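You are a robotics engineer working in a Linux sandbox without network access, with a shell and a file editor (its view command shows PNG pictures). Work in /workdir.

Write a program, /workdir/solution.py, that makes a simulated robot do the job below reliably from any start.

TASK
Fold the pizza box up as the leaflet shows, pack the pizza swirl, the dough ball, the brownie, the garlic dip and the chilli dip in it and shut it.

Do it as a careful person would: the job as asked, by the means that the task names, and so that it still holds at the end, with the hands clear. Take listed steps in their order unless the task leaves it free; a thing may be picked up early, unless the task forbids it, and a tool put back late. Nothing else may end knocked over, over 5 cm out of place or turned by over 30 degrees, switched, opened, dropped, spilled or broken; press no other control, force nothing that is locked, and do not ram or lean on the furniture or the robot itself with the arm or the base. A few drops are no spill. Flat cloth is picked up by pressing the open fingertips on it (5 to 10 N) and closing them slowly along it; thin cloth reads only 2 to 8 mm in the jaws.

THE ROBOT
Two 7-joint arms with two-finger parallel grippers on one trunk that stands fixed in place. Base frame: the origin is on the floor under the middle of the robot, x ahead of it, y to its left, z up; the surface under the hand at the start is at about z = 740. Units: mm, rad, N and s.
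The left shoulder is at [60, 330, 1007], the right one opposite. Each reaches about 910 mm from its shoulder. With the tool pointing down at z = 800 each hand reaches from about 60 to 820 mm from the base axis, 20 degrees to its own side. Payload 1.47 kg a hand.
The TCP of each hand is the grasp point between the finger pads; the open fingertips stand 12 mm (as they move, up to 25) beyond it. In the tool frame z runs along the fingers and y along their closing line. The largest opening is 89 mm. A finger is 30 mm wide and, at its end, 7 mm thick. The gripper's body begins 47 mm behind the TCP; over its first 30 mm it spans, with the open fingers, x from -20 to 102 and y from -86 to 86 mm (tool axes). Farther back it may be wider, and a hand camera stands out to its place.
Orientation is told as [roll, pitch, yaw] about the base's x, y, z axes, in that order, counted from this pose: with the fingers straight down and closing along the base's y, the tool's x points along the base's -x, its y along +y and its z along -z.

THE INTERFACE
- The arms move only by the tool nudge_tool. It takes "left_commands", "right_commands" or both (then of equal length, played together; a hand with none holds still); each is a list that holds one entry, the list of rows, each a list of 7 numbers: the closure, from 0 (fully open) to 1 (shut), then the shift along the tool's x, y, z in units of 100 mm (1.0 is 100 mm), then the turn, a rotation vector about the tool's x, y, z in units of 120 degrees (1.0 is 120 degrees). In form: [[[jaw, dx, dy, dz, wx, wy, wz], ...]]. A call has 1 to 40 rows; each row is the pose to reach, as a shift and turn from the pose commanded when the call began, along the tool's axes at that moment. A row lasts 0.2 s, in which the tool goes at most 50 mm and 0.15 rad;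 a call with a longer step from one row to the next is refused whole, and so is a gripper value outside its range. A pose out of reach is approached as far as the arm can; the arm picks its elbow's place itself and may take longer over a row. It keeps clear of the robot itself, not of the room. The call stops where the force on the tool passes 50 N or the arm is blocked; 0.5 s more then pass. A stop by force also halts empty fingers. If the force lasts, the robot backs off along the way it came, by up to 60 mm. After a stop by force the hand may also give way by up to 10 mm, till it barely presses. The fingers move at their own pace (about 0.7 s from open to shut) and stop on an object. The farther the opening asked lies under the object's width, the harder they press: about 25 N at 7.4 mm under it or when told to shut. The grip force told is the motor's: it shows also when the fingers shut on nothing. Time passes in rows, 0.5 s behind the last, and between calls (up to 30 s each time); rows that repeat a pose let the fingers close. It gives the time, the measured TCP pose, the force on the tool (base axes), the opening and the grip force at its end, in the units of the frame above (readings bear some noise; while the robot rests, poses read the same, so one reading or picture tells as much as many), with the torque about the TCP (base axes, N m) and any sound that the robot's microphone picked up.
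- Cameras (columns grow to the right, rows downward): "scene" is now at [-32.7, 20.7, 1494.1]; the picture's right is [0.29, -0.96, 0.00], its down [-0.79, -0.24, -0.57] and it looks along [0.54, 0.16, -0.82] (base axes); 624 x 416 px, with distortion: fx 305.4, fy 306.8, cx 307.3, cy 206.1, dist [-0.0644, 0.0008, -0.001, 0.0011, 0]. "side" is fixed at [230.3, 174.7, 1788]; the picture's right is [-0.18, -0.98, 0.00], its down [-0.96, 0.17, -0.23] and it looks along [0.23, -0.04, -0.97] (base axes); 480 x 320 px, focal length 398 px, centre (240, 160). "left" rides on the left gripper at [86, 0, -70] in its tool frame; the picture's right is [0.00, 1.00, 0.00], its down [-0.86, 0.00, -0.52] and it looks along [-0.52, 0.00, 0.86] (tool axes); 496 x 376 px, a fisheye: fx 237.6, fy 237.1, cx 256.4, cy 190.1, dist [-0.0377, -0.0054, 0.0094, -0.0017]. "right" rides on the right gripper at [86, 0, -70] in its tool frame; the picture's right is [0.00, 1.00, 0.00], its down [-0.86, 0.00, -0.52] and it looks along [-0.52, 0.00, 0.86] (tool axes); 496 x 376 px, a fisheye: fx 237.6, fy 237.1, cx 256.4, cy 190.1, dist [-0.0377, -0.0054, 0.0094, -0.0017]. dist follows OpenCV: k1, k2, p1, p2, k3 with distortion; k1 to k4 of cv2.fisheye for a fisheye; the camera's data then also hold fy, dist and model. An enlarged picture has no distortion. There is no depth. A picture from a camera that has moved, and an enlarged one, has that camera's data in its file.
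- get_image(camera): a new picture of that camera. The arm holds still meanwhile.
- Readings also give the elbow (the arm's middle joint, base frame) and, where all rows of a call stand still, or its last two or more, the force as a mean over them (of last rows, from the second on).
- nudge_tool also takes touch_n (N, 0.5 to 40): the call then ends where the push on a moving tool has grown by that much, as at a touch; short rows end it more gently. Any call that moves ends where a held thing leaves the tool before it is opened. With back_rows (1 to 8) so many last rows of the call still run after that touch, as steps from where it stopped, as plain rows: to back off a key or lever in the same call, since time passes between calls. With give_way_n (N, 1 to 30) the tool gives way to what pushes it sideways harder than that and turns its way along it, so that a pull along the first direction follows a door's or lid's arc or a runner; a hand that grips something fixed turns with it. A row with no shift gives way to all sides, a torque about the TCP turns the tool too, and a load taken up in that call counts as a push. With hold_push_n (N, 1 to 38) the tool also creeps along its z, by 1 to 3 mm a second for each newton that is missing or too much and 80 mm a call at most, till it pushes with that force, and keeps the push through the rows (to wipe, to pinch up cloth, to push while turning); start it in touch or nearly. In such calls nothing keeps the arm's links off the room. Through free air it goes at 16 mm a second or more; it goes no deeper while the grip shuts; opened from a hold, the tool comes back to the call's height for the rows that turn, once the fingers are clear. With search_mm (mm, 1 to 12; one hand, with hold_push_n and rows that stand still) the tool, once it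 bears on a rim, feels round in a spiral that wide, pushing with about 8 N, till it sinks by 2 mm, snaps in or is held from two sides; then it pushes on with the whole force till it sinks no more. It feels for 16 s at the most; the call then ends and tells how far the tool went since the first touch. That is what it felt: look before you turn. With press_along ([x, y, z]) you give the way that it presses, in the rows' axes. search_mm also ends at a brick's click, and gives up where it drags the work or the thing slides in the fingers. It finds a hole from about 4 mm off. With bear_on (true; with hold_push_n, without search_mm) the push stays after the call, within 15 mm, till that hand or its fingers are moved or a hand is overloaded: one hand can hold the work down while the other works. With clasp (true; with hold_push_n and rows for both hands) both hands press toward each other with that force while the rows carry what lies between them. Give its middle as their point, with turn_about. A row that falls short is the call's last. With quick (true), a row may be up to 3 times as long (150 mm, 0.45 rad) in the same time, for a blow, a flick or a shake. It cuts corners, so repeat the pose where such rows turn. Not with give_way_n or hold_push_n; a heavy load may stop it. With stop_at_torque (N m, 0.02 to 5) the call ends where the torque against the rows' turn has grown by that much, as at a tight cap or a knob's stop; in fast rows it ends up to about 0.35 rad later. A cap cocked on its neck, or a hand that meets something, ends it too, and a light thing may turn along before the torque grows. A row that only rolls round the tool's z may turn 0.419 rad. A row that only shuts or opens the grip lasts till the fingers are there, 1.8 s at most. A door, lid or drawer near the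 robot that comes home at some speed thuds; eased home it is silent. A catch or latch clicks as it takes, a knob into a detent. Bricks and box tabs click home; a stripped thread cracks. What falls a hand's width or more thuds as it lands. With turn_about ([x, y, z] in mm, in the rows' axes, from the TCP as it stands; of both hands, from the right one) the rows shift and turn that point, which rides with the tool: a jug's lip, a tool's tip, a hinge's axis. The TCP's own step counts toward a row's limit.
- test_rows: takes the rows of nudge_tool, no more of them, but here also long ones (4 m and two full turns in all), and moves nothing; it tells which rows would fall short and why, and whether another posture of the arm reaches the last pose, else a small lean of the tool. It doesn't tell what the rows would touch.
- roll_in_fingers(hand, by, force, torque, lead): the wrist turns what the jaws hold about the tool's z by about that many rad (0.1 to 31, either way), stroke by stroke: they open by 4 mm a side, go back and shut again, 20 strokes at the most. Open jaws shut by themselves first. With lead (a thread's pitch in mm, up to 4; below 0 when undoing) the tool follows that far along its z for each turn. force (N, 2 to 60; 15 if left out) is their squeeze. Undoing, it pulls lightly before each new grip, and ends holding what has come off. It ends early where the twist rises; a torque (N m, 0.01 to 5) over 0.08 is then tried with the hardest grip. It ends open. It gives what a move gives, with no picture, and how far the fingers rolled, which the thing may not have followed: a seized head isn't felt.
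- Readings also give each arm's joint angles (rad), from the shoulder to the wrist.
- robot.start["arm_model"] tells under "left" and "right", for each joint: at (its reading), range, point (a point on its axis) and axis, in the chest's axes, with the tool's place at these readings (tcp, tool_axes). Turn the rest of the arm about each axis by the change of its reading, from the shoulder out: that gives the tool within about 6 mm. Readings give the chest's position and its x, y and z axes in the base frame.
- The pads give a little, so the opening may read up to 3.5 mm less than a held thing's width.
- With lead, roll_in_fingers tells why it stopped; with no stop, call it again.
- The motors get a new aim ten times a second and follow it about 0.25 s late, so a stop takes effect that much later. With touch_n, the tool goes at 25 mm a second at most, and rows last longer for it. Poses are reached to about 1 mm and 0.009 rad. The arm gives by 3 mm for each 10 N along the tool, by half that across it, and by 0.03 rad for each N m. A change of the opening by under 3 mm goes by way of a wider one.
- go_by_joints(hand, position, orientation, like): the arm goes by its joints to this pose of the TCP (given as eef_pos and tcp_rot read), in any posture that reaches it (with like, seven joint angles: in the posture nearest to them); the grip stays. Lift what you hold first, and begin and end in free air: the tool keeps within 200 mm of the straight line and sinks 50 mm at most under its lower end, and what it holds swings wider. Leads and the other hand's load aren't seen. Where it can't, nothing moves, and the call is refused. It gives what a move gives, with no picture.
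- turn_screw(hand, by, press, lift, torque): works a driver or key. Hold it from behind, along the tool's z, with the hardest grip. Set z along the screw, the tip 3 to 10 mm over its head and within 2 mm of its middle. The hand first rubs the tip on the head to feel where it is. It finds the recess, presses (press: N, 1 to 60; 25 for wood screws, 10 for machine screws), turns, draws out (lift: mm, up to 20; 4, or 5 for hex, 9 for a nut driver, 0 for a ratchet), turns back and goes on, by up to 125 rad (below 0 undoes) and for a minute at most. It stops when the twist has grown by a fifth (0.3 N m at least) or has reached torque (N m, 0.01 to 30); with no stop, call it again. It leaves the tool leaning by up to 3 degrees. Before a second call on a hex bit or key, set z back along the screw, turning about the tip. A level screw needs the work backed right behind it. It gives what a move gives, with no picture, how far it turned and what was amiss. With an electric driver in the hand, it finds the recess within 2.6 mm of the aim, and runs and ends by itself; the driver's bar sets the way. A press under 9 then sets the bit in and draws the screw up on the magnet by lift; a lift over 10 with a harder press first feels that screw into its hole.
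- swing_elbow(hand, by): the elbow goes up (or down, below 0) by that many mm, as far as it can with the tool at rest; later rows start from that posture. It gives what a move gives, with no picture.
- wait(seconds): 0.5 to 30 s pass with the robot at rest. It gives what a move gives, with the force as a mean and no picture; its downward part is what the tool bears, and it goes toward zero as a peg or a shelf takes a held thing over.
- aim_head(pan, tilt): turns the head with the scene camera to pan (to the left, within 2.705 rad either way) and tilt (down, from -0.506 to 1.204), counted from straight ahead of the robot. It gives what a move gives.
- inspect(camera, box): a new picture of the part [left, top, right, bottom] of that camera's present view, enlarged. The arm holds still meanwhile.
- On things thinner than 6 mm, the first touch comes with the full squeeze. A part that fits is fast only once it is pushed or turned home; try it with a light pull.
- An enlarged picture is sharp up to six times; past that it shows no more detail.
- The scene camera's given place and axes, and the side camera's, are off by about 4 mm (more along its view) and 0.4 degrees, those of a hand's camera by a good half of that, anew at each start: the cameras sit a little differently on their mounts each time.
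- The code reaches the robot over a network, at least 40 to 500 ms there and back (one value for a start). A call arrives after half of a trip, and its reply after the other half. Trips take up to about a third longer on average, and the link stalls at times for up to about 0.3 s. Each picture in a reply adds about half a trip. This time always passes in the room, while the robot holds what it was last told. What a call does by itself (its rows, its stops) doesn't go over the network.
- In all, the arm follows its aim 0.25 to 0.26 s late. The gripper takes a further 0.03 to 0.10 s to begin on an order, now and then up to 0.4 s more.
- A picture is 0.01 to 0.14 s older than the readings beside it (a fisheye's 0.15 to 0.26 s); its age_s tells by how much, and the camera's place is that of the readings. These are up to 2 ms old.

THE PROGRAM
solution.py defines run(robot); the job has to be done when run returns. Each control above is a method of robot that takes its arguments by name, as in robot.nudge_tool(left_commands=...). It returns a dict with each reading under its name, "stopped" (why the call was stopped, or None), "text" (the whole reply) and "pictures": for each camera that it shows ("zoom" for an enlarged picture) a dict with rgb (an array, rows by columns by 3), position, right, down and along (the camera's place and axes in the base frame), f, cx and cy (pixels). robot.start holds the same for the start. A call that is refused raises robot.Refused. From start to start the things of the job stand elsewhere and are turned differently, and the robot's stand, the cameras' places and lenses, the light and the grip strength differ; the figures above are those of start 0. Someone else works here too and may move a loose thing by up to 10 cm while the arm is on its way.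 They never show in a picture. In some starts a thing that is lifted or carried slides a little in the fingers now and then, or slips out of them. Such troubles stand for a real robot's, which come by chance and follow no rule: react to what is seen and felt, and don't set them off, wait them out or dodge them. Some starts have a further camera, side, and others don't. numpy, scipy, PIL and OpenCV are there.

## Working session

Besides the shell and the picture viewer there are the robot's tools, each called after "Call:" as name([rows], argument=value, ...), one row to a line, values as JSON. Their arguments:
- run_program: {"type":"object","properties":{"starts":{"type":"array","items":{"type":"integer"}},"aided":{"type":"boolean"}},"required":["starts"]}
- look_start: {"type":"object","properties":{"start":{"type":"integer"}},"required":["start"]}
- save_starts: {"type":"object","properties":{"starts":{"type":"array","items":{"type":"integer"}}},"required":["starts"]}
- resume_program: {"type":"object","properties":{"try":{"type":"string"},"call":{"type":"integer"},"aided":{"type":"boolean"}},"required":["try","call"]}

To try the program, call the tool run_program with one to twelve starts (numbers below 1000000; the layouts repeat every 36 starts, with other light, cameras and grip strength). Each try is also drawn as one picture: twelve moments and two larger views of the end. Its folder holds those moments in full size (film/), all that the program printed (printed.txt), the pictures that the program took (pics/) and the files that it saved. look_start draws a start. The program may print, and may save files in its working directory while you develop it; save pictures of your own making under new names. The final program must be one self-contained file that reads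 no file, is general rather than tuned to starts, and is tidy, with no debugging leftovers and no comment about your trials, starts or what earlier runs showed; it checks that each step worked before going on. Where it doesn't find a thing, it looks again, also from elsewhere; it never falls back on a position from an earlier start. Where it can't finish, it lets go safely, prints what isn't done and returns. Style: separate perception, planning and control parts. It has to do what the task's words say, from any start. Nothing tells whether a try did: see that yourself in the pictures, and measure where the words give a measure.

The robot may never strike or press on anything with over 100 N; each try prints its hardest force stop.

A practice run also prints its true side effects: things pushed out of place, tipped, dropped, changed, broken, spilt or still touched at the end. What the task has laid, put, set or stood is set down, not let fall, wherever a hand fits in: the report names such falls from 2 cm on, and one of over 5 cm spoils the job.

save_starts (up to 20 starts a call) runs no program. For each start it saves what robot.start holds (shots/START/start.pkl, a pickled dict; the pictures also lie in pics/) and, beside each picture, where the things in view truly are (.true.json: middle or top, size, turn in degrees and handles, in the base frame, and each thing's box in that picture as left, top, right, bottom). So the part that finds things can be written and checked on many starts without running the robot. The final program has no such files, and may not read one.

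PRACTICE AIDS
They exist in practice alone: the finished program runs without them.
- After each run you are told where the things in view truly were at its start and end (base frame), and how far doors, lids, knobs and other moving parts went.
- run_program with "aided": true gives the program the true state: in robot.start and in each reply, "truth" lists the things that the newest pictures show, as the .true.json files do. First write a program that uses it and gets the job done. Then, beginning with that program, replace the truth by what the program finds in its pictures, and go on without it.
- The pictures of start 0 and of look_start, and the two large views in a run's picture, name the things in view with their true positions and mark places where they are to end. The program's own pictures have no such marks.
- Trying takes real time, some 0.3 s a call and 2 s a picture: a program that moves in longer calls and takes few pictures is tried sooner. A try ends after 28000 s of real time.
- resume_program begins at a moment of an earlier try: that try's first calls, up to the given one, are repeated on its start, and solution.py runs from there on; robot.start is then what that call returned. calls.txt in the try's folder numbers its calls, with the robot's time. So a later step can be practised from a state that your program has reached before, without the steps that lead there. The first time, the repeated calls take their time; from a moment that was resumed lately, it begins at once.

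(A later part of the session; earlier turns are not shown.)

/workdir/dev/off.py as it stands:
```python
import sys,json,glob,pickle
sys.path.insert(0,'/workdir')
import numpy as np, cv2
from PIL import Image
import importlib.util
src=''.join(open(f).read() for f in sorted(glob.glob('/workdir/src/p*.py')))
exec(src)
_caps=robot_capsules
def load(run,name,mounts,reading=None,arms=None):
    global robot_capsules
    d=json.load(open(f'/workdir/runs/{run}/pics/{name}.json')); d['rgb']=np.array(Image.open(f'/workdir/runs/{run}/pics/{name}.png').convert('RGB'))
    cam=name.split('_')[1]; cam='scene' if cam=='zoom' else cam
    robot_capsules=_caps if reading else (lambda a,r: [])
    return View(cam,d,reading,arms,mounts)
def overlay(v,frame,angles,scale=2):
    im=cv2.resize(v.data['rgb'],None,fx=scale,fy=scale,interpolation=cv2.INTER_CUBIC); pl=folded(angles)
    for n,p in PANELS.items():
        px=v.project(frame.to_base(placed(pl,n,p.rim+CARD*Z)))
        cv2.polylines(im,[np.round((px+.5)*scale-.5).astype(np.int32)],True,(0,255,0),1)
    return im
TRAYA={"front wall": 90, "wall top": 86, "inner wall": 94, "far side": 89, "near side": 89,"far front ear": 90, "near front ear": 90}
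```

```bash
cd /workdir; cat src/p4_job.py
```

```text
# =============================================================================================
# The job
# =============================================================================================

Step = namedtuple("Step", "words needs action")

ATTEMPTS = 5


class Job:
    """The steps in the leaflet's order, each checked before the next begins."""

    def __init__(self, robot):
        self.robot = robot
        self.arms = {hand: ArmModel(robot.start, hand) for hand in HANDS}
        self.eyes = Eyes(robot, self.arms)
        self.hands = Hands(robot, self.arms, self.eyes)
        self.attempt, self.holding, self.lifted, self.locked = 0, None, set(), False
        self.parkings, self.parked, self.sightings, self.packed = [], [], {}, []

    def steps(self):
        def folding(crease, *needs):
            return Step(f"fold up the {crease.name}", crease_needs(crease, *needs), partial(self.fold, crease))

        return [
            Step("find the blank", None, self.survey),
            Step("get the cloth off the blank", None, self.park_cloths),
            folding(FAR_SIDE, PANELS, 60, 150),
            folding(NEAR_SIDE, PANELS, 50),
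            *(Step(f"fold in the {name}", ear_needs(name), partial(self.fold_ear, name)) for name in EARS),
            Step("fold up the front wall", front_needs(), self.raise_front),
            Step("lock the front wall over the ears", None, self.lock_front),
            Step("get the lid's edge off the table", crease_needs(FLAP, TRAY, 42), self.lift_flap),
            Step("fold up the back wall", crease_needs(BACK_WALL, TRAY, 57), self.fold_back),
            folding(FAR_WING, TRAY, 58),
            folding(FLAP, TRAY, 42),
            folding(NEAR_WING, TRAY, 45),
            *(Step(f"pack the {name}", packing_needs(), partial(self.pack, name)) for name in FOODS),
            Step("shut the lid", packing_needs(), self.shut),
            Step("put the cloth back", None, self.return_cloths)]

    def perform(self, step, later):
        """Does a step. After a setback it backs out, looks, and begins the step again."""
        self.hands.misses = 0
        for self.attempt in range(ATTEMPTS):
            try:
                if self.attempt:
                    self.back_out()
                    if self.eyes.room:
                        self.look()
                if step.needs:
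                    self.make_room([s.needs for s in (step, *later) if s.needs])
                self.hands.mind_elbows()
                return step.action()
            except Trouble as trouble:
                if self.attempt == ATTEMPTS - 1:
                    raise
                print(f"Trying again to {step.words}: {trouble}")

    def back_out(self):
        """Sets down what is carried and takes both hands off the work."""
        hands = self.hands
        for hand in HANDS:
            hands.take_aim(hand, loaded=True)
        if hands.carrying:
            hands.set_down()
        hands.mind_elbows(leeway=40)
        for hand in hands.free():
            hands.back_out(hand)
        self.release()

    # ---- Looking ----

    def in_box_frame(self, p):
        """A pose that is given in base axes."""
        frame = self.eyes.frame
        return pose(frame.from_base(p[:3] + TABLE_Z * Z), p[3] - frame.yaw, vec(*p[4:6], 0) @ frame.axes, p[6])

    def survey(self):
        """Finds the blank, if need be with the head turned, and maps the table."""
        eyes = self.eyes
        views = eyes.find_blank()
        for pan in (0.3, -0.3, 0.9):
            if views is None:
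                self.robot.aim_head(pan=pan, tilt=0.95)
                views = eyes.find_blank()
        if views is None:
            raise Trouble("no flat pizza box is in sight")
        self.map_table(*views)

    def map_table(self, *earlier_views):
        """Views the blank with each hand from several sides, to calibrate the cameras and to see what lies around it."""
        eyes, views = self.eyes, list(earlier_views)
        x, y = np.clip(eyes.frame.x - 30, 380, 520), np.clip(eyes.frame.y, 50, 220)
        for yaw in (-90, -180, -270):
            self.hands.mind_elbows()
            self.hands.move(rest=1, **{hand: [self.in_box_frame(pose((x, y + dy, 210), yaw, opening=FULL_OPENING))]
                                       for hand, dy in (("left", 190), ("right", -230))})
            views += [eyes.view(camera) for camera in (HANDS + ("scene",))]
        if not eyes.calibrate(views + eyes.box_views(())):
            raise Trouble("the pictures of the blank do not agree")

    def look(self):
        """Measures where the box is; if that fails, looks again with the hands raised."""
        hands = self.hands
        views = self.eyes.locate(hands.free(), held=bool(hands.pressing))
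        if views is None:
            hands.move(rest=1, **{hand: [changed(hands.aimed(hand), height=190)] for hand in hands.free()})
            views = self.eyes.locate()
        if views is None:
            raise Trouble("the box is not where it can be seen")
        return views

    def hover(self, **spots):
        """Brings hands over the free box, and makes sure that it is still there."""
        self.hands.travel(**{hand: changed(spot, height=max(spot[2], 90)) for hand, spot in spots.items()})
        self.hands.mind_elbows()
        before = self.eyes.frame
        self.look()
        if self.eyes.frame.gap(before) > 25:
            raise Trouble("the box has moved")

    def check_angle(self, name, least, lowest=0):
        seen = self.eyes.angle_range(self.look(), name, lowest)
        if seen[0] < least:
            raise Trouble(f"the {name} does not stay up")

    # ---- Placing and holding the box ----

    def make_room(self, needs):
        """Slides the box if its place does not suit the first of these needs."""
        eyes, hands = self.eyes, self.hands

        def spare(frame):
            return leeway(eyes.room, self.arms, needs[0], frame.origin[None], frame.yaw, hands.misses)[0]

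        if spare(eyes.frame) > -7:
            return
        goal = choose_place(eyes.room, self.arms, needs, eyes.frame, hands.misses)
        if spare(eyes.frame) > spare(goal) - 6:
            return
        self.release()
        for tolerance in (14, 18, 30):
            if self.locked:
                hands.travel(right=CLEAR_OF_LID)
                self.hover(left=changed(PULL_GRIP, opening=36))
                hands.pull(goal)
            else:
                self.hover(**DRAG_SPOTS)
                hands.drag(goal)
            eyes.frame = goal
            self.look()
            if eyes.frame.gap(goal) < tolerance and (tolerance > 20 or spare(eyes.frame) > min(0, spare(goal)) - 5):
                return
        raise Trouble("the box does not slide")

    def park_cloths(self):
        """Takes off the lid what cloth lies on it."""
        eyes = self.eyes
        for count in range(5):
            if count or self.attempt:
                self.look()
                self.map_table()
            cloth = cloth_on_lid(eyes.room, eyes.frame, self.parkings)
            if cloth is None:
                return
            self.parkings.append(cloth.parking)
            (self.draw_off if cloth.hold is None else self.lift_off)(cloth)
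            self.parked = [p for p in self.parked if p is not cloth.parking] + [cloth.parking]
            self.release()
        raise Trouble("a cloth still lies on the lid")

    def draw_off(self, cloth):
        self.hold(BLANK_BY_LEFT)
        self.hands.draw_cloth(cloth.pinch, self.eyes.frame.from_base(cloth.parking.place))

    def lift_off(self, cloth):
        hands = self.hands
        hands.travel(right=CLEAR_OF_LID)
        self.hover(left=changed(cloth.hold, shift=30 * Y))
        place, home = map(self.eyes.frame.from_base, cloth.parking[:2])
        with hands.pinching(cloth.pinch, place, home):
            hands.move(left=[changed(cloth.hold, shift=(0, 20, 30))])
            hands.hold_down("left", cloth.hold, 16 * Z)
            self.eyes.mark({"flap": 20})
            hands.pluck_cloth()
            hands.move(step=20, right=[changed(hands.aimed("right"), place, height=HANGING_HEIGHT)])

    def return_cloths(self):
        frame = self.eyes.frame
        while self.parked:
            place, home, yaw = self.parked[-1]
            self.hands.draw_cloth(pinch_at(frame.from_base(place), yaw - frame.yaw), frame.from_base(home))
            self.parked.pop()

    def hold(self, hold, toward=0 * Z, aside=None):
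        """Has a hand press the card down, and lean on it `toward` the other hand so that it will not slide."""
        hands = self.hands
        if self.holding is not hold:
            self.release()
            hands.travel(**{OTHER[hold.hand]: hold.aside if aside is None else aside})
            way = lid_arc(range(55, 4, -10)) if hold is LID_BY_LEFT else [changed(hold.spot, shift=25 * Z)]
            self.hover(**{hold.hand: way[0]})
            self.holding, self.eyes.lid_down = hold, hold is LID_BY_LEFT
            hands.move(step=10 if hold is LID_BY_LEFT else 30, **{hold.hand: way})
        hands.hold_down(hold.hand, hold.spot, hold.force * Z - 6 * toward)

    def release(self):
        hands, pressing = self.hands, list(self.hands.pressing)
        if self.eyes.lid_down:
            hands.travel(right=CLEAR_OF_LID)
        hands.let_go(*pressing)
        if self.eyes.lid_down:
            hands.move(step=6, left=lid_arc(range(8, 57, 8)))
        elif pressing:
            hands.move(**{hand: [changed(hands.aimed(hand), height=95)] for hand in pressing})
        self.holding, self.eyes.lid_down = None, False

    # ---- Folding ----

    def lift(self, crease, angles=(8, 20, 34, 48)):
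        """Holds the card and gets a panel's edge off the table, pressing harder after each slip."""
        eyes = self.eyes
        self.hold(crease.hold, crease.out)
        if crease.name in self.lifted:
            self.look()
            self.hands.travel(**{crease.hand: crease.beside(12, 25)})
            return
        self.hands.travel(**{crease.hand: crease.beside(8, 90, 6)})
        self.look()
        overhangs = eyes.room.inland(eyes.frame.to_base(crease.hinge + crease.length * crease.out)) < 0
        eyes.mark({crease.name: 20})
        reached = self.hands.lift_edge(crease, angles, 13 + min(self.attempt, 3), overhangs)
        if reached is None or reached >= angles[-2]:
            self.lifted.add(crease.name)
        if reached != angles[-1]:
            raise Trouble(f"the {crease.name}'s edge is not on the pad")

    def check_lifted(self, crease, name, least):
        """Looks whether a fold has taken; if not, the panel counts as flat again."""
        self.lifted.discard(crease.name)
        self.check_angle(name, least)

    def fold(self, crease):
        self.lift(crease)
        self.hands.bend_over(crease, crease.over + min(3 * self.attempt, 6))
        self.eyes.mark({crease.name: 0.66 * crease.over - 10})
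        self.check_lifted(crease, crease.name, crease.least)

    def fold_ear(self, name):
        hands, hand = self.hands, OTHER[EARS[name].hand]
        down, inward, out = ear_path(name)
        self.hold(EARS[name])
        hands.travel(85, **{hand: down[0]})
        hands.move(step=25, **{hand: down[1:]})
        hands.move(step=8, rest=2, **{hand: inward})
        hands.wait(5)
        hands.move(step=15, **{hand: out})
        self.eyes.mark({name: 88})
        self.check_angle(name, -12, lowest=-50)

    def raise_front(self):
        hands = self.hands
        self.lift(INNER_WALL, (8, 20, 34, 46, 57))
        under, up, away = front_raise_path()
        hands.move(step=8, left=under)
        self.eyes.mark({"front wall": 42, "wall top": 10, "inner wall": 14})
        hands.move(step=8, rest=2, left=up)
        hands.move(step=12, left=away)
        self.check_lifted(INNER_WALL, "front wall", 20)

    def lock_front(self):
        """The left hand rolls the inner wall over and keeps it there; the right presses the tabs into their slots."""
        hands = self.hands
        catch, roll = front_roll_path()
        self.hold(TRAY_BY_RIGHT, 0.5 * Y)
        hands.travel(75, left=catch[0])
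        hands.move(step=8, rest=1, left=catch[1:])
        hands.move(step=4, left=roll)
        for _ in range(4):
            hands.move(step=3, rest=6, left=FRONT_SQUEEZING)
            if hands.opening("left") < 12:
                break
        else:
            raise Trouble("the inner wall does not go down")
        hands.move(step=4, left=[ROUND_FRONT_WALL])
        self.release()
        hands.mind_elbows()
        hands.travel(right=changed(ON_FRONT_WALL, shift=12 * Z))
        hands.hold_down("right", ON_FRONT_WALL, 34 * Z)
        for drop in (6, 11, 16):
            if hands.clicks < 2:
                hands.move(step=2, rest=3, left=[changed(ROUND_FRONT_WALL, shift=-drop * Z)])
                hands.press("right", 34 * Z)
        hands.let_go("right")
        hands.move(right=[changed(ON_FRONT_WALL, height=75), changed(ON_FRONT_WALL, (-20, -60, 130))])
        hands.move(step=15, left=[changed(ROUND_FRONT_WALL, opening=40), changed(ROUND_FRONT_WALL, height=90, opening=40)])
        hands.move(left=[pose((0, 190, 130), -180, opening=60)])
        if hands.clicks < 2:
            raise Trouble("the tabs did not click into their slots")
        self.eyes.mark({"front wall": 90, "wall top": 86, "inner wall": 94, "far side": 89, "near side": 89,
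                        "far front ear": 90, "near front ear": 90}, firm=True)
        self.check_angle("front wall", 76)
        self.locked = True

    def lift_flap(self):
        """Bends the flap up a little, unless it is bent already, so that a pad gets under the lid."""
        if "flap" in self.eyes.angles:
            self.hands.travel(right=CLEAR_OF_LID)
            if self.eyes.angle_range(self.look(), "flap")[0] >= 10:
                self.lifted.add("flap")
                return
        self.lift(FLAP)

    def fold_back(self):
        """Raises the back wall by the lid, and lays it back as far as it will go."""
        hands = self.hands
        under, up, down = back_wall_path()
        self.hold(BACK_WALL.hold, aside=CLEAR_OF_LID)
        hands.travel(right=changed(under[0], height=100))
        self.look()
        hands.move(step=25, right=under[:1])
        hands.move(step=8, right=under[1:])
        self.eyes.mark({"back wall": 22, "lid": 7})
        hands.move(step=16, rest=10, right=up)
        hands.move(step=20, right=down)
        self.check_angle("back wall", BACK_WALL.least)

    # ---- Packing ----

    def notice(self, views, around, radius):
        """Notes the foods that these pictures show near a base-frame point, and gives their names."""
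        found = {name: find_food(views, self.eyes.tints, name, around, radius) for name in FOODS if name not in self.packed}
        self.sightings.update({name: sighting for name, sighting in found.items() if sighting})
        return [name for name in found if found[name]]

    def grasp_for(self, name):
        frame = self.eyes.frame
        obstacles = [(s.point, FOODS[n].length / 2) for n, s in self.sightings.items() if n != name]
        obstacles += [(point, 5) for point in frame.to_base(TRAY_WALLS)]
        return choose_grasp(name, self.sightings[name], frame, self.arms["left"].shoulder, obstacles, self.eyes.room.wall)

    def over_food(self, name, grasp, height):
        return self.in_box_frame(gripping((*self.sightings[name].point[:2], height), grasp.yaw, grasp.tilt, grasp.width + 20))

    def search_food(self, name):
        """Looks for a food from above, from one place after the other."""
        eyes = self.eyes
        for x, y in ((430, eyes.room.wall - 200), (600, eyes.room.wall - 200), (eyes.frame.x - 50, eyes.frame.y)):
            self.hands.travel(left=self.in_box_frame(pose((x, y, 190), -180, opening=FULL_OPENING)))
            self.hands.wait(0.5)
            if name in self.notice([eyes.view("left"), eyes.view("scene")], vec(x + 60, y + 60), 280):
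                return
        raise Trouble(f"the {name} is not to be seen")

    def spot_food(self, name):
        """Brings the left hand over a food, till a picture from there shows it where it was expected."""
        for _ in range(4):
            if name not in self.sightings:
                self.search_food(name)
            self.hands.travel(left=self.over_food(name, self.grasp_for(name), 100))
            self.hands.wait(0.5)
            view, expected = self.eyes.view("left"), self.sightings.pop(name).point
            self.notice([view], expected, 130)
            sighting = find_food([view], self.eyes.tints, name, expected, 30)
            if sighting:
                self.sightings[name] = sighting
                return view
        raise Trouble(f"the {name} is not where it was seen")

    def pick(self, name, view):
        """Feels for the ground beside a food and grips it just above that."""
        hands, grasp = self.hands, self.grasp_for(name)
        hands.travel(left=self.over_food(name, grasp, 48))
        hands.move(step=4, touch=2.5, left=[self.over_food(name, grasp, -2)])
        ground = hands.measured("left")[2] - 15 * sin(abs(grasp.tilt))
        sighting = find_food([view], self.eyes.tints, name, self.sightings[name].point, 10, ground)
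        if ground > BOARD + 9 or sighting is None:
            raise Trouble(f"the fingers came down on the {name}")
        self.sightings[name] = sighting
        grip = self.over_food(name, grasp, hands.measured("left")[2] + 5)
        hands.move(left=[grip])
        if not hands.grip(grip, FOODS[name].length):
            raise Trouble(f"the {name} is not between the fingers")
        return grasp

    def lies_well(self, name):
        return fits_in_box(name, *self.eyes.frame.from_base(self.sightings[name].point)[:2], self.contents())

    def contents(self):
        return {name: self.eyes.frame.from_base(self.sightings[name].point)[:2] for name in self.packed}

    def pack(self, name):
        hands, eyes = self.hands, self.eyes
        self.release()
        view = self.spot_food(name)
        if not self.lies_well(name):
            grasp = self.pick(name, view)
            grip, contents = hands.aimed("left"), self.contents()
            hands.move(step=10, left=[changed(grip, shift=15 * Z)])
            hands.move(step=25, left=[changed(grip, height=CARRY_HEIGHT)])
            slot = gripping((*choose_slot(name, contents), CARRY_HEIGHT), -180, grasp.tilt, grip[6])
            hands.move(step=25, left=[slot])
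            before = eyes.frame
            self.look()
            self.sightings.update({n: self.sightings[n]._replace(point=eyes.frame.to_base(before.from_base(self.sightings[n].point)))
                                   for n in self.packed})
            hands.move(step=25, left=[slot])
            hands.move(step=12, left=[changed(slot, height=42)])
            hands.set_down()
            hands.travel(left=pose((-50, 0, 130), -180, opening=FULL_OPENING))
            self.look()
            del self.sightings[name]
            sighting = find_food([eyes.view("left")], eyes.tints, name, eyes.frame.origin, 95, CARD)
            if sighting is None:
                raise Trouble(f"the {name} does not show in the box")
            self.sightings[name] = sighting
            if not self.lies_well(name):
                raise Trouble(f"the {name} lies in the lid's way")
        self.packed.append(name)

    # ---- Shutting ----

    def shut(self):
        """The right hand brings the lid over; the left steadies the box, tucks the flap in and presses the lid home."""
        hands, eyes = self.hands, self.eyes
        hands.travel(250 if "lid" in self.lifted else 90, left=pose((0, 135, 90), -180, (0, 45)))
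        views = self.look()
        start = 66 if "lid" in self.lifted else max(eyes.angle_range(views, "back wall", highest=80)[0] - 4, 8)
        hands.move(step=15, left=[BEFORE_FRONT_WALL, changed(BEFORE_FRONT_WALL, (0, 102.5, 38))])
        hands.travel(170, right=changed(under_lid(start), shift=-45 * Y + 10 * Z))
        self.lifted.add("lid")
        eyes.mark({"back wall": 50, "lid": 50})
        hands.move(step=15, right=[under_lid(a) for a in np.linspace(start, 90, 10)])
        hands.move(step=10, rest=1, right=LID_LOWERING)
        hands.move(step=15, left=[BEFORE_FRONT_WALL, pose((0, 150, 125), -180, (0, 50), 30)])
        hands.move(step=15, left=[changed(on_flap(25, 62, 23, 50), shift=(0, 12, 12))])
        hands.move(step=4, left=FLAP_TUCKING + LID_PRESSING[:2])
        hands.move(step=4, left=LID_PRESSING[2:])
        hands.move(step=3, touch=6, left=[on_lid_end(48, 52, 12)])
        height = hands.measured("left", pad=1)[2]
        hands.move(step=15, right=OFF_LID)
        hands.move(step=10, left=[on_lid_end(80, 52, 12), on_lid_end(110, 52, 12)])
        hands.move(left=[pose((0, 190, 150), -180, opening=FULL_OPENING)])
        if height > SHUT_HEIGHT + 4:
            raise Trouble("the lid does not go down")
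        hands.wait(3)
        eyes.mark({"back wall": 88, "lid": 93, "flap": 87, "far wing": 95, "near wing": 95})
        views = self.look()
        if eyes.angle_range(views, "lid", highest=100)[0] < 84:
            raise Trouble("the lid does not stay down")


def run(robot):
    job = Job(robot)
    steps = job.steps()
    for i, step in enumerate(steps):
        try:
            job.perform(step, steps[i + 1:])
        except (Trouble, robot.Refused) as trouble:
            print(f"Could not {step.words}: {trouble}")
            print("Not done: " + "; ".join(s.words for s in steps[i:]))
            with suppress(Trouble, robot.Refused):
                job.back_out()
            return
    print("The box is folded, packed and shut.")
```

```bash
cd /workdir; sed -n 345,423p src/p2_plan.py; sed -n '/^class Eyes/,$p' src/p1_see.py; grep -n "def " src/p3_ctl.py; sed -n '/def pinch_cloth/,$p' src/p3_ctl.py
```

```text
    def at(points):
        return origins[:, None] + points @ turn(Z, yaw).T

    from_edge = room.inland(at(needs.off_edge))
    spare = [np.minimum(gap, 3 * gap + 14) for gap in (room.clearance(at(needs.clear)), room.inland(at(needs.borne)))]
    spare.append(np.maximum(from_edge - 22, -10 - from_edge))
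    lever = np.linalg.norm((at(needs.hold.spot[:3]) - arms[needs.hold.hand].shoulder)[..., :2], axis=-1)
    spare.append(0.3 * (FIRM_REACH - lever))
    for hand, wrists in needs.wrists.items():
        wrists = at(wrists)
        own, other = (np.linalg.norm((wrists - arms[h].shoulder)[..., :2], axis=-1) for h in (hand, OTHER[hand]))
        reach = np.min([REACH - own, own - NEAREST, other - 185, wrists[..., 0] - 155], 0)
        spare += [(reach - 50 * misses) / (1 + misses), room.wall - 72 - wrists[..., 1]]
    return np.concatenate(spare, axis=1).min(1, initial=3 * (16 - abs(yaw)))


def choose_place(room, arms, needs, now, misses):
    """The place that serves the longest run of steps with these needs, with the most to spare."""
    origins = table_grid(np.arange(300, 660, 5.0), np.arange(-20, 340, 5.0), 0).reshape(-1, 3)
    yaws = np.arange(-12, 13, 4)
    score = -0.1 * yaws[:, None] ** 2 - 0.03 * np.linalg.norm(origins - now.origin, axis=1)
    score += 0.3 * np.minimum(room.inland(origins) - 160, 0)
    serves = np.ones(score.shape, bool)
    for need in needs:
        spare = np.array([leeway(room, arms, need, origins, yaw, misses) for yaw in yaws])
        serves &= spare > min(1, spare.max() - 4)
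        if not serves.any():
            break
        score += serves * (200 + np.minimum(spare, 15))
    i, j = np.unravel_index(np.argmax(score), score.shape)
    return Frame(*origins[j, :2], yaws[i])


CLOTH_SLACK = 100.0
CLOTH_HEIGHT = 26.0
HANGING_HEIGHT = 330.0

Parking = namedtuple("Parking", "place home yaw")
Cloth = namedtuple("Cloth", "pinch hold parking")


def cloth_on_lid(room, frame, parkings):
    """How to get the largest cloth on the lid off it, or None. One that was parked must not even touch the card.

    Where it lies on the flap alone, it is pinched beside the card and drawn off. Where it lies over the flap's crease,
    it is pinched there and lifted off, while the other hand keeps the lid down at `hold`.
    """
    def parking_of(points):
        return next((p for p in parkings if abs(frame.from_base(p.home)[0] - points[:, 0].mean()) < 65), None)

    overlaps = room.overlaps(frame, 3) + [o for o in room.overlaps(frame, -9) if parking_of(o)]
    overlap = max((o for o in overlaps if len(o) > 5 and o[:, 1].min() < -300), key=len, default=None)
    if overlap is None:
        return None
    spots = np.mgrid[-190:191:4, -420:-340:3, 0:1].reshape(3, -1).T
    swept = spots[:, None] + line((-45, 0, 0), (45, 0, 0))
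    cost = 1000 * (flat_depth(Frame(), swept + 20 * Y).max(1) > 0) - 50 * (room.clearance(frame.to_base(swept)) < 0).mean(1)
    spot, hold = spots[np.argmin(cost + np.linalg.norm(spots - overlap.mean(0), axis=1))], None
    middle, reach = frame.from_base(room.middle_of_heap(frame.to_base(overlap.mean(0)))), overlap[:, 1].max()
    parking = parking_of(overlap) or Parking(frame.to_base(spot - (reach - spot[1] + CLOTH_SLACK) * Y),
                                             frame.to_base(vec(spot[0], middle[1], 0)), frame.yaw)
    if np.sum((overlap[:, 1] > PANELS["flap"].hinge[1]) & (abs(overlap[:, 0]) < 75)) > 5:
        x = np.clip(overlap[overlap[:, 1] > reach - 25, 0].mean(), -45, 45)
        spot, hold = vec(x, reach - 35, 0), pose((x, reach + 22, CARD), -180, (0, 42))
    return Cloth(pinch_at(spot), hold, parking)


def pinch_at(point, yaw=0):
    return pose(point, yaw - 270, opening=78)


def slide_path(grip, frame, goal, overshoot=0.0):
    """The poses of a hand that stays on its spot of the box while the box goes to the goal, and `overshoot` mm on."""
    path, gap = [], frame.gap(goal)
    for share in np.linspace(0, 1 + overshoot / gap, int(gap / 20) + 2)[1:]:
        swing = share * wrap(goal.yaw - frame.yaw)
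        stage = Frame(frame.x + share * (goal.x - frame.x), frame.y + share * (goal.y - frame.y), frame.yaw + swing)
        path.append(pose(frame.from_base(stage.to_base(grip[:3])), grip[3] + swing, turn(Z, swing)[:2, :2] @ grip[4:6], grip[6]))
    return path
class Eyes:
    """Takes the pictures and keeps track of the box: its pose and the angles of its creases."""

    def __init__(self, robot, arms):
        self.robot, self.arms, self.reading = robot, arms, robot.start
        self.mounts = {camera: np.zeros(6) for camera in ("scene",) + HANDS}
        self.frame, self.angles, self.firm, self.lid_down = Frame(450, 100, 0), {}, list(PANELS), False
        self.tints, self.room, self.scene = {}, None, None

    def view(self, camera):
        picture = self.robot.get_image(camera=camera)["pictures"][camera]
        view = View(camera, picture, self.reading, self.arms, self.mounts)
        if camera == "scene":
            self.scene = view
        return view

    def close_up(self, points):
        """An enlarged scene picture that holds these base-frame points."""
        size = np.array(self.scene.rgb.shape[1::-1])
        pixels = self.scene.project(points)
        half = size / 2 * np.clip(np.max(np.ptp(pixels, axis=0) / size) * 1.15, 0.17, 1)
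        middle = np.clip((pixels.min(0) + pixels.max(0)) / 2, half, size - half)
        reply = self.robot.inspect(camera="scene", box=[int(v) for v in np.r_[middle - half, middle + half]])
        return View("scene", reply["pictures"]["zoom"], self.reading, self.arms, self.mounts)

    def model(self):
        """The creases' angles and the panels that can be measured by. Pressing the lid flat may tip the tray up."""
        if self.lid_down and "back wall" in self.angles:
            return {**self.angles, "back wall": 0, "lid": 0}, [n for n in carried_by("lid") if n == "lid" or n not in self.angles]
        return self.angles, self.firm

    def box_views(self, hands=HANDS):
        angles, firm = self.model()
        outline = np.concatenate([placed(folded(angles), name, PANELS[name].rim) for name in firm])
        return [self.close_up(self.frame.to_base(outline))] + [self.view(hand) for hand in hands]

    def find_blank(self):
        """Searches the table for the flat blank; tells whether it was found."""
        views = [self.view(camera) for camera in self.mounts]
        guess = search_box(views, {}, self.frame, np.arange(-88, 89, 4), 360)
        frame = fit_box(views, {}, self.firm, guess, calibrate=True)
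        self.frame = frame or self.frame
        return views if frame else None

    def calibrate(self, views):
        """Fits the cameras' mounts to pictures of the flat blank, and maps the table around it."""
        frame = fit_box(views, {}, self.firm, self.frame, calibrate=True)
        if frame:
            self.frame, self.tints = frame, table_tints(views, frame)
            self.room = Room(views, frame, self.tints)
        return frame is not None

    def locate(self, cameras=HANDS, held=False):
        """Measures the box's pose anew and gives the pictures.

        A box that is held down keeps its pose if too little of it shows. A free one is searched for; None if in vain.
        """
        views = self.box_views(cameras)
        frame = fit_box(views, *self.model(), self.frame)
        if held and (frame is None or frame.gap(self.frame) > 25):
            return views
        if frame is None:
            wide = [self.view("scene")] + views[1:]
            guess = search_box(wide, self.angles, self.frame, self.frame.yaw + np.arange(-42, 43, 3), 140)
            frame = fit_box(wide, self.angles, self.firm, guess)
        self.frame = frame or self.frame
        return views if frame else None

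    def angle_range(self, views, name, lowest=0, highest=130):
        """The least and the greatest angle at which the pictures allow a panel to stand."""
        allowed = possible_angles(views, self.frame, self.model()[0], name, np.arange(lowest, highest + 1, 2))
        return allowed.min(), allowed.max()

    def mark(self, angles, firm=False):
        """Notes new angles of creases, and whether those panels stand exactly enough to measure the box by."""
        self.angles.update(angles)
        moved = [n for name in angles for n in carried_by(name)]
        self.firm = [n for n in self.firm if n not in moved] + (list(angles) if firm else [])
10:    def __init__(self, robot, arms, eyes):
18:    def opening(self, hand):
21:    def force(self, hand, mean=False):
25:    def free(self):
28:    def give(self, hand):
32:    def as_pose(self, hand, tool, pad):
39:    def aimed(self, hand, pad=0.0):
42:    def measured(self, hand, pad=0.0):
47:    def rows(self, paths, step):
62:    def send(self, rows, **options):
82:    def take_aim(self, hand, loaded=False):
89:    def move(self, step=40.0, rest=0, touch=None, **paths):
121:    def check_arrival(self, hands):
133:    def wait(self, seconds):
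136:    def mind_elbows(self, leeway=70):
151:    def elbow_offset(self, hand):
157:    def travel(self, height=90.0, **goals):
169:    def push(self, hand, path, direction, force, rest, **options):
178:    def touch_down(self, hand, spot):
184:    def bear(self, hand, load):
190:    def press(self, hand, load):
194:    def hold_down(self, hand, spot, load):
201:    def let_go(self, *hands):
208:    def back_out(self, hand):
217:    def drag(self, goal, force=13):
233:    def pinching(self, spot, goal, home):
251:    def draw_cloth(self, spot, goal, force=12):
261:    def pluck_cloth(self):
268:    def pull(self, goal):
276:    def lift_edge(self, crease, angles, force, overhangs):
296:        def arc(goal):
317:    def bend_over(self, crease, angle):
329:    def grip(self, spot, width):
338:    def set_down(self):
```

```bash
cd /workdir; cat dev/x_rest.py | cut -c1-400; cat dev/t3.py | cut -c1-300; sed -n 55,100p dev/wrap.py | cut -c1-300; ls dev
```

```text
MOUNTS={'scene': [2.3352402981865827, 10.434998947509493, 7.848824615401477, -0.32715356372281196, 0.07040251825017346, 0.06347384140418603], 'left': [0.751028614347255, 0.15116938518915132, 5.375426575374862, -0.043468954617287885, 0.2193962744519477, -0.05519787443651268], 'right': [0.8142600529811457, -0.5842880354468771, 2.1954491906715767, -0.14547698893643257, 0.05063559524860805, -0.2041840
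PARK=[([491.95173327766076, -453.520007214833, 740.0], [504.1071182390992, -210.75582820900667, 740.0], -2.866448884195691), ([368.5633796031867, -319.78798722612396, 740.0], [362.53971089880275, -225.24858695893025, 740.0], 3.6457274122130023)]

def run(robot):
    st=pickle.loads(zlib.decompress(base64.b64decode(STATE[0])))
    class A(ArmModel):
        def __init__(s,start,hand): s.__dict__.update(st['arms'][hand])
    globals()['ArmModel']=A
    spy=Spy(robot,453); job=Job(spy); spy.job=job; H,E=job.hands,job.eyes
    E.__dict__.update(st['eyes']); E.mounts={k:np.array(v) for k,v in MOUNTS.items()}; E.frame=Frame(426,157,1)
    E.room=Room.__new__(Room); E.room.__dict__=st['room']; E.view('scene')
    job.parked=[Parking(np.array(a),np.array(b),c) for a,b,c in PARK]; job.locked=True; job.lifted={'flap'}; job.holding=TRAY_BY_LEFT; H.pressing={'left':24*Z}; H.take_aim('left',loaded=True)
    _ar=Eyes.angle_range
    def ar(s,v,n,*a,**k):
        r=_ar(s,v,n,*a,**k); _print(n,r,spy.angles()); return r
    Eyes.angle_range=ar
    _move=H.move
    def move(*a,**k):
        r=_move(*a,**k)
        if traceback.extract_stack()[-2].name=='fold_back': E.view('right'); _print('  ',spy.angles(),spy.T['lid flap']['pivot'])
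        return r
    H.move=move
    H.move(right=[pose((0,-365,90),-180),pose((0,-365,30),-180)]); H.move(step=5,rest=4,right=[pose((0,-365,4),-180)]); H.move(right=[pose((0,-365,90),-180)])
    steps=job.steps()
    for i in TODO:
        print('== %d'%i); spy.log.write('== %d\n'%i)
        job.perform(steps[i]._replace(needs=None),[])
    H.move(right=[changed(H.aimed('right'),height=250)]); E.view('right'); E.view('scene')
    _print({k:v['centre'] for k,v in spy.T.items() if 'cloth' in k or 'towel' in k})
TODO=(11,12,13,14,20,21)
exec(open('/workdir/dev/off.py').read())
import os
R='082_start140'; m={c:np.zeros(6) for c in('scene','left','right')}
def rng(a,b): return [load(R,os.path.basename(f)[:-4],m) for f in sorted(glob.glob(f'/workdir/runs/{R}/pics/*.png')) if a<=int(os.path.basename(f).split('_')[0])<=b]
P=[]
for a,b in ((2,18),(196,210)):
    v=rng(a,b); f=fit_box(v,{},list(PANELS),Frame(482,163,-3),calibrate=True); print(f.x,f.y,f.yaw)
    t=table_tints(v,f); room=Room(v,f,t); c=cloth_on_lid(room,f,P); print([len(o) for o in room.overlaps(f,3)],c)
    if c: P.append(c.parking)
open('/workdir/dev/x_rest.py','w').write('\nMOUNTS=%r\nPARK=%r\n'%({k:x.tolist() for k,x in m.items()},[(p.place.tolist(),p.home.tolist(),float(p.yaw)) for p in P])+'''
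def run(robot):
    st=pickle.loads(zlib.decompress(base64.b64decode(STATE[0])))
    class A(ArmModel):
        def __init__(s,start,hand): s.__dict__.update(st['arms'][hand])
    globals()['ArmModel']=A
    spy=Spy(robot,453); job=Job(spy); spy.job=job; H,E=job.hands,job.eyes
    E.__dict__.update(st['eyes']); E.mounts={k:np.array(v) for k,v in MOUNTS.items()}; E.frame=Frame(426,157,1)
    E.room=Room.__new__(Room); E.room.__dict__=st['room']; E.view('scene')
    job.parked=[Parking(np.array(a),np.array(b),c) for a,b,c in PARK]; job.locked=True; job.lifted={'flap'}; job.holding=TRAY_BY_LEFT; H.pressing={'left':24*Z}; H.take_aim('left',loaded=True)
    _ar=Eyes.angle_range
    def ar(s,v,n,*a,**k):
        r=_ar(s,v,n,*a,**k); _print(n,r,spy.angles()); return r
    Eyes.angle_range=ar
    _move=H.move
    def move(*a,**k):
        r=_move(*a,**k)
        if traceback.extract_stack()[-2].name=='fold_back': E.view('right'); _print('  ',spy.angles(),spy.T['lid flap']['pivot'])
        return r
    H.move=move
    H.move(right=[pose((0,-365,90),-180),pose((0,-365,30),-180)]); H.move(step=5,rest=4,right=[pose((0,-365,4),-180)]); H.move(right=[pose((0,-365,90),-180)])
    steps=job.steps()
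    for i in TODO:
        print('== %d'%i); spy.log.write('== %d\\n'%i)
        job.perform(steps[i]._replace(needs=None),[])
    H.move(right=[changed(H.aimed('right'),height=250)]); E.view('right'); E.view('scene')
    _print({k:v['centre'] for k,v in spy.T.items() if 'cloth' in k or 'towel' in k})
TODO=(11,12,13,14,20,21)
''')
Eyes.locate=locate
_calibrate=Eyes.calibrate; SURVEYS=[]
def calibrate(self,views):
    ok=_calibrate(self,views); s=self.robot
    SURVEYS.append(dict(views=[dict(v.__dict__,rgb=None,warmth=None) for v in views],frame=(self.frame.x,self.frame.y,self.frame.yaw),room=self.room and self.room.__dict__,tints=self.tints))
    pickle.dump(SURVEYS,open('survey.pkl','wb'))
    print('   survey',ok,vec(*SURVEYS[-1]['frame']),self.room and (self.room.wall,self.room.edge,[len(x) for x in self.room.overlaps(self.frame,3)]),{k:[round(x) for x in v['centre']] for k,v in s.T.items() if 'cloth' in k or 'towel' in k})
    return ok
Eyes.calibrate=calibrate
def snapshot(job,spy,i):
    e,h=job.eyes,job.hands
    plain=lambda o,skip:{k:v for k,v in o.__dict__.items() if k not in skip}
    d=dict(step=i,n=spy.n,arms={k:a.__dict__ for k,a in job.arms.items()},eyes=plain(e,('robot','arms','frame','room','scene','reading')),frame=(e.frame.x,e.frame.y,e.frame.yaw),room=e.room and e.room.__dict__,
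           hands=plain(h,('robot','arms','eyes','reading')),holding=next((k for k,v in globals().items() if v is job.holding and isinstance(v,Hold)),None),sightings={k:tuple(v) for k,v in job.sightings.items()},parkings=[tuple(p) for p in job.parked],job=plain(job,('robot','arms','eyes','hands','sig
    open('state_%d.bin'%i,'wb').write(zlib.compress(pickle.dumps(d)))
def run(robot):
    st=STATE and min((pickle.loads(zlib.decompress(base64.b64decode(x))) for x in STATE),key=lambda d:abs(d['reading']['t']-robot.start['t']))
    if st and isinstance(st['hands']['pressing'],set): st['hands']['pressing']={h:33*Z for h in st['hands']['pressing']}
    spy=Spy(robot,st['n'] if st else 0); first=0
    if st:
        class A(ArmModel):
            def __init__(s,start,hand): s.__dict__.update(st['arms'][hand])
        globals()['ArmModel']=A; spy.start=st['reading']
    job=Job(spy); spy.job=job
    if st:
        first=st['step']; job.eyes.__dict__.update(st['eyes']); job.eyes.frame=Frame(*st['frame']); job.hands.__dict__.update(st['hands']); job.__dict__.update(st['job']); job.holding=globals().get(st['holding']); job.parkings=[Parking(*p) for p in st.get('parkings',[])]; job.parked=list(job.parking
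        job.eyes.room=Room.__new__(Room); job.eyes.room.__dict__=st['room']; job.eyes.view('scene')
    t0=_time.time()
    try:
        steps=job.steps()
        for i,step in enumerate(steps):
            if i<first: continue
            if i>first or not st: snapshot(job,spy,i)
            if first<STOP<=i: break
            print('== %d %s (call %d, t=%.0f, real %.0f)'%(i,step.words,spy.n,spy.t,_time.time()-t0)); spy.log.write('== %d %s\n'%(i,step.words))
            job.perform(step,steps[i+1:])
        print('END t=%.0f'%spy.t,spy.angles())
    except Exception as e:
        print('FAILED call',spy.n,repr(e)[:300],'@',' > '.join('%s:%d'%(f.name,f.lineno) for f in traceback.extract_tb(e.__traceback__)[1:]),spy.angles())
        for c in('scene','left','right'): job.eyes.view(c)
        with suppress(Trouble): job.back_out()
build.py
e1.py
e10.py
e11.py
e12.py
e2.py
e3.py
e4.py
e5.py
e6.py
e7.py
e8.py
e9.py
ed.py
elb.py
fitk.py
fitk2.py
grect.py
ik.py
layouts.py
lib0.py
lib1.py
lib2.py
lib3.py
lib4.py
log.py
off.py
old_solution_046.py
ov.py
rect.py
rect2.py
rect3.py
rooms.pkl
sheet.py
solution_082.py
src_051
src_062
src_067
src_072
src_073
src_074
src_080
src_082
sv.py
t1.py
t2.py
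t3.py
t4.py
t5.py
t6.py
t7.py
t8.py
t9.py
w1.py
w2.py
w3.py
w4.py
w5.py
w6.py
wrap.py
x1.py
x2.py
x3.py
x_back.py
x_cloth.py
x_rest.py
y1.py
y2.py
y3.py
```

```bash
cd /workdir; sed -n 125,275p src/p3_ctl.py; cat dev/t9.py | cut -c1-260; cat dev/off.py | cut -c1-260; ls runs | tail -20
```

```text
            short = re.search(f"{hand} hand out of reach.*", self.reading["text"])
            if short and miss > 4 + load:
                self.misses += "other arm" not in short.group(0)
                self.take_aim(hand)
                raise OutOfReach(short.group(0))
            if load < 1.6 and (miss > 1.5 or Rotation.from_matrix(rot.T @ self.aim[hand][1]).magnitude() > 0.015):
                self.take_aim(hand)

    def wait(self, seconds):
        self.reading = self.eyes.reading = self.robot.wait(seconds=seconds)

    def mind_elbows(self, leeway=70):
        """Swings up the elbow of a free arm that has drifted sideways, and keeps the left one from drifting to a near wall."""
        for hand in self.free():
            if abs(self.elbow_offset(hand)) > leeway:
                self.reading = self.eyes.reading = self.robot.swing_elbow(hand=hand, by=200)
                self.take_aim(hand)
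        room, arm, joints = self.eyes.room, self.arms["left"], self.reading["left_joint angles"]
        if room and room.wall - arm.shoulder[1] < 250 and 0.3 < joints[2] < 1.5 and self.measured("left")[2] > 80:
            tcp, rot, _ = self.aim["left"]
            with suppress(self.robot.Refused):
                self.reading = self.eyes.reading = self.robot.go_by_joints(
                    hand="left", position=tcp.tolist(), like=arm.unrolled(joints).tolist(),
                    orientation=Rotation.from_matrix(rot @ TOOL_DOWN).as_euler("xyz").tolist())
                self.take_aim("left")

    def elbow_offset(self, hand):
        """How far the elbow stands to the left of the upright plane through shoulder and wrist."""
        arm = self.arms[hand]
        points = arm.chain(self.reading[f"{hand}_joint angles"])[1] - arm.shoulder
        return points[3] @ unit(np.cross(Z, points[5]))

    def travel(self, height=90.0, **goals):
        """Goes up to a safe height, across, and down to the goals."""
        paths = {}
        for hand, goal in goals.items():
            start = self.aimed(hand, goal[7])
            paths[hand] = [changed(start, height=max(start[2], height)), changed(goal, height=max(goal[2], height)), goal]
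        self.move(**paths)
        if goals.get("left", Z)[2] > 65:
            self.mind_elbows()

    # ---- Moves by feel ----

    def push(self, hand, path, direction, force, rest, **options):
        """Plays a path while the tool creeps along `direction` so as to keep pushing with `force`."""
        rows = self.rows({hand: path}, 20)
        along = self.eyes.frame.axes @ direction @ self.aim[hand][1]
        stopped = self.send(rows + rows[-1:] * rest, hold_push_n=float(force), press_along=along.tolist(), **options)
        self.take_aim(hand, loaded=not stopped)
        if stopped and "left the tool" not in stopped:
            raise Trouble(stopped)

    def touch_down(self, hand, spot):
        self.move(**{hand: [changed(spot, shift=8 * Z)]})
        self.pressing[hand] = 3 * Z
        if not self.move(step=2, touch=3, **{hand: [changed(spot, shift=-7 * Z)]}):
            raise Trouble("the fingertips found nothing to press on")

    def bear(self, hand, load):
        """Makes the fingertips bear `load`: the aim goes as far past what they touch as the arm yields."""
        missing = load * min(1, MOST_YIELD / np.linalg.norm(self.give(hand) @ load)) - self.force(hand, mean=True)
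        if np.linalg.norm(missing) > 2.5:
            self.move(step=5, rest=3, **{hand: [changed(self.aimed(hand), shift=-self.give(hand) @ missing)]})

    def press(self, hand, load):
        self.pressing[hand] = load
        self.bear(hand, load)

    def hold_down(self, hand, spot, load):
        if hand not in self.pressing:
            self.touch_down(hand, spot)
            self.press(hand, 0.6 * load)
        self.press(hand, load)
        self.press(hand, load)

    def let_go(self, *hands):
        """Takes the push off along the way that the arm has yielded, so that the card stays put."""
        spots = {hand: changed(self.aimed(hand), self.measured(hand)[:3]) for hand in hands if hand in self.pressing}
        self.pressing = {hand: load for hand, load in self.pressing.items() if hand not in hands}
        if spots:
            self.move(step=6, **{hand: [spot, changed(spot, shift=9 * Z)] for hand, spot in spots.items()})

    def back_out(self, hand):
        """Draws a hand out of whatever it was doing: back along its fingers, then up."""
        now = self.measured(hand)
        if now[2] < 95:
            loose = changed(now, opening=max(now[6] + 12, 50) if 2 < now[6] < 70 else now[6])
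            back = changed(loose, body_of(loose, -30 * Z))
            with suppress(OutOfReach):
                self.move(step=10, **{hand: [loose, back, changed(back, height=max(back[2], 110))]})

    def drag(self, goal, force=13):
        """Slides the flat card to `goal` under the fingertips."""
        frame, paths = self.eyes.frame, {}
        self.move(**{hand: [changed(spot, shift=20 * Z)] for hand, spot in DRAG_SPOTS.items()})
        for hand, spot in DRAG_SPOTS.items():
            self.touch_down(hand, spot)
        for hand, spot in DRAG_SPOTS.items():
            path = slide_path(spot, frame, goal, 5 + 0.05 * frame.gap(goal))
            push = self.give(hand) @ (force * Z)
            pull = self.give(hand) @ (0.3 * force * unit(path[-1][:3] - spot[:3]))
            paths[hand] = [changed(spot, shift=-push)] * 2 + [changed(p, shift=pull - push) for p in path]
        self.move(step=8, rest=1, **paths)
        self.let_go(*HANDS)
        self.move(**{hand: [changed(self.aimed(hand), height=100)] for hand in HANDS})

    @contextmanager
    def pinching(self, spot, goal, home):
        """The right hand pinches up a cloth, and in the end lays it down at `goal` or, after a setback, at `home`."""
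        self.travel(right=changed(spot, height=60))
        self.move(step=4, touch=7, right=[changed(spot, height=-2)])
        end = home
        try:
            self.move(step=8, rest=3, right=[changed(self.measured("right"), opening=0)])
            self.move(step=10, right=[changed(spot, height=CLOTH_HEIGHT, opening=0)])
            yield
            if self.opening("right") < 1:
                raise Trouble("the cloth is not between the fingers")
            end = goal
        finally:
            with suppress(Trouble):
                self.move(step=12, right=[changed(spot, end, height=CLOTH_HEIGHT - 6, opening=0)])
            self.move(step=10, right=[changed(self.aimed("right"), opening=60)])
            self.move(step=15, right=[changed(self.aimed("right"), height=110)])

    def draw_cloth(self, spot, goal, force=12):
        """The right hand draws a cloth along the table, pulling with `force` at the most."""
        with self.pinching(spot, goal, spot[:3]):
            gaps = [np.inf, np.inf]
            while np.linalg.norm(way := goal + CLOTH_HEIGHT * Z - self.measured("right")[:3]) > 22:
                gaps.append(np.linalg.norm(way))
                if gaps[-1] > gaps[-3] - 6:
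                    raise Trouble("the cloth does not come along")
                self.push("right", [self.aimed("right")], unit(way), force, int(np.clip(gaps[-1] / force, 2, 8)))

    def pluck_cloth(self):
        """The right hand rises with a cloth that clings to the card, as fast as the load on the left hand allows."""
        while self.aimed("right")[2] < HANGING_HEIGHT and (load := np.linalg.norm(self.force("left"))) < 48:
            self.move(step=8, right=[changed(self.aimed("right"), shift=np.clip(1.2 * (45 - load), 2, 20) * Z)])
        if np.linalg.norm(self.force("right")) > 4:
            raise Trouble("the cloth is caught on the card")

    def pull(self, goal):
        """Slides the box to `goal` by its front wall."""
        self.move(step=15, left=[changed(PULL_GRIP, opening=36)])
        self.move(step=8, rest=2, left=[PULL_GRIP])
        path = slide_path(PULL_GRIP, self.eyes.frame, goal)
        self.move(step=8, rest=1, left=path)
        self.move(step=15, left=[changed(path[-1], opening=36), changed(path[-1], height=100, opening=36)])

exec(open('dev/t1.py').read().split("if __name__")[0])
rooms=pickle.load(open('dev/rooms.pkl','rb')); o=''
for i in range(36):
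    s,vs,mounts=load(i); r=Room.__new__(Room); r.__dict__=rooms[i][0]; r.wall=r.find_wall(vs); T=truth(i)
    L=[t for n,t in T.items() if 'leaflet' in n]
    print(i,'e%d w%d (scene %d)'%(r.edge,r.wall,r.find_wall(vs[:1])),vec(*rooms[i][1]),'food',max(T[n]['centre'][1] for n in FOODS if n in T),max(T[n]['centre'][0] for n in FOODS if n in T),'leaf',L and L[0]['centre'])
pickle.dump(rooms,open('dev/rooms.pkl','wb'))
import sys,json,glob,pickle
sys.path.insert(0,'/workdir')
import numpy as np, cv2
from PIL import Image
import importlib.util
src=''.join(open(f).read() for f in sorted(glob.glob('/workdir/src/p*.py')))
exec(src)
_caps=robot_capsules
def load(run,name,mounts,reading=None,arms=None):
    global robot_capsules
    d=json.load(open(f'/workdir/runs/{run}/pics/{name}.json')); d['rgb']=np.array(Image.open(f'/workdir/runs/{run}/pics/{name}.png').convert('RGB'))
    cam=name.split('_')[1]; cam='scene' if cam=='zoom' else cam
    robot_capsules=_caps if reading else (lambda a,r: [])
    return View(cam,d,reading,arms,mounts)
def overlay(v,frame,angles,scale=2):
    im=cv2.resize(v.data['rgb'],None,fx=scale,fy=scale,interpolation=cv2.INTER_CUBIC); pl=folded(angles)
    for n,p in PANELS.items():
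        px=v.project(frame.to_base(placed(pl,n,p.rim+CARD*Z)))
        cv2.polylines(im,[np.round((px+.5)*scale-.5).astype(np.int32)],True,(0,255,0),1)
    return im
TRAYA={"front wall": 90, "wall top": 86, "inner wall": 94, "far side": 89, "near side": 89,"far front ear": 90, "near front ear": 90}
081_start27
081_start32
081_start49
081_start68
082_start132
082_start133
082_start134
082_start135
082_start136
082_start137
082_start138
082_start139
082_start140
082_start141
082_start142
082_start143
083_start140
084_start140
085_start140
086_start140
```

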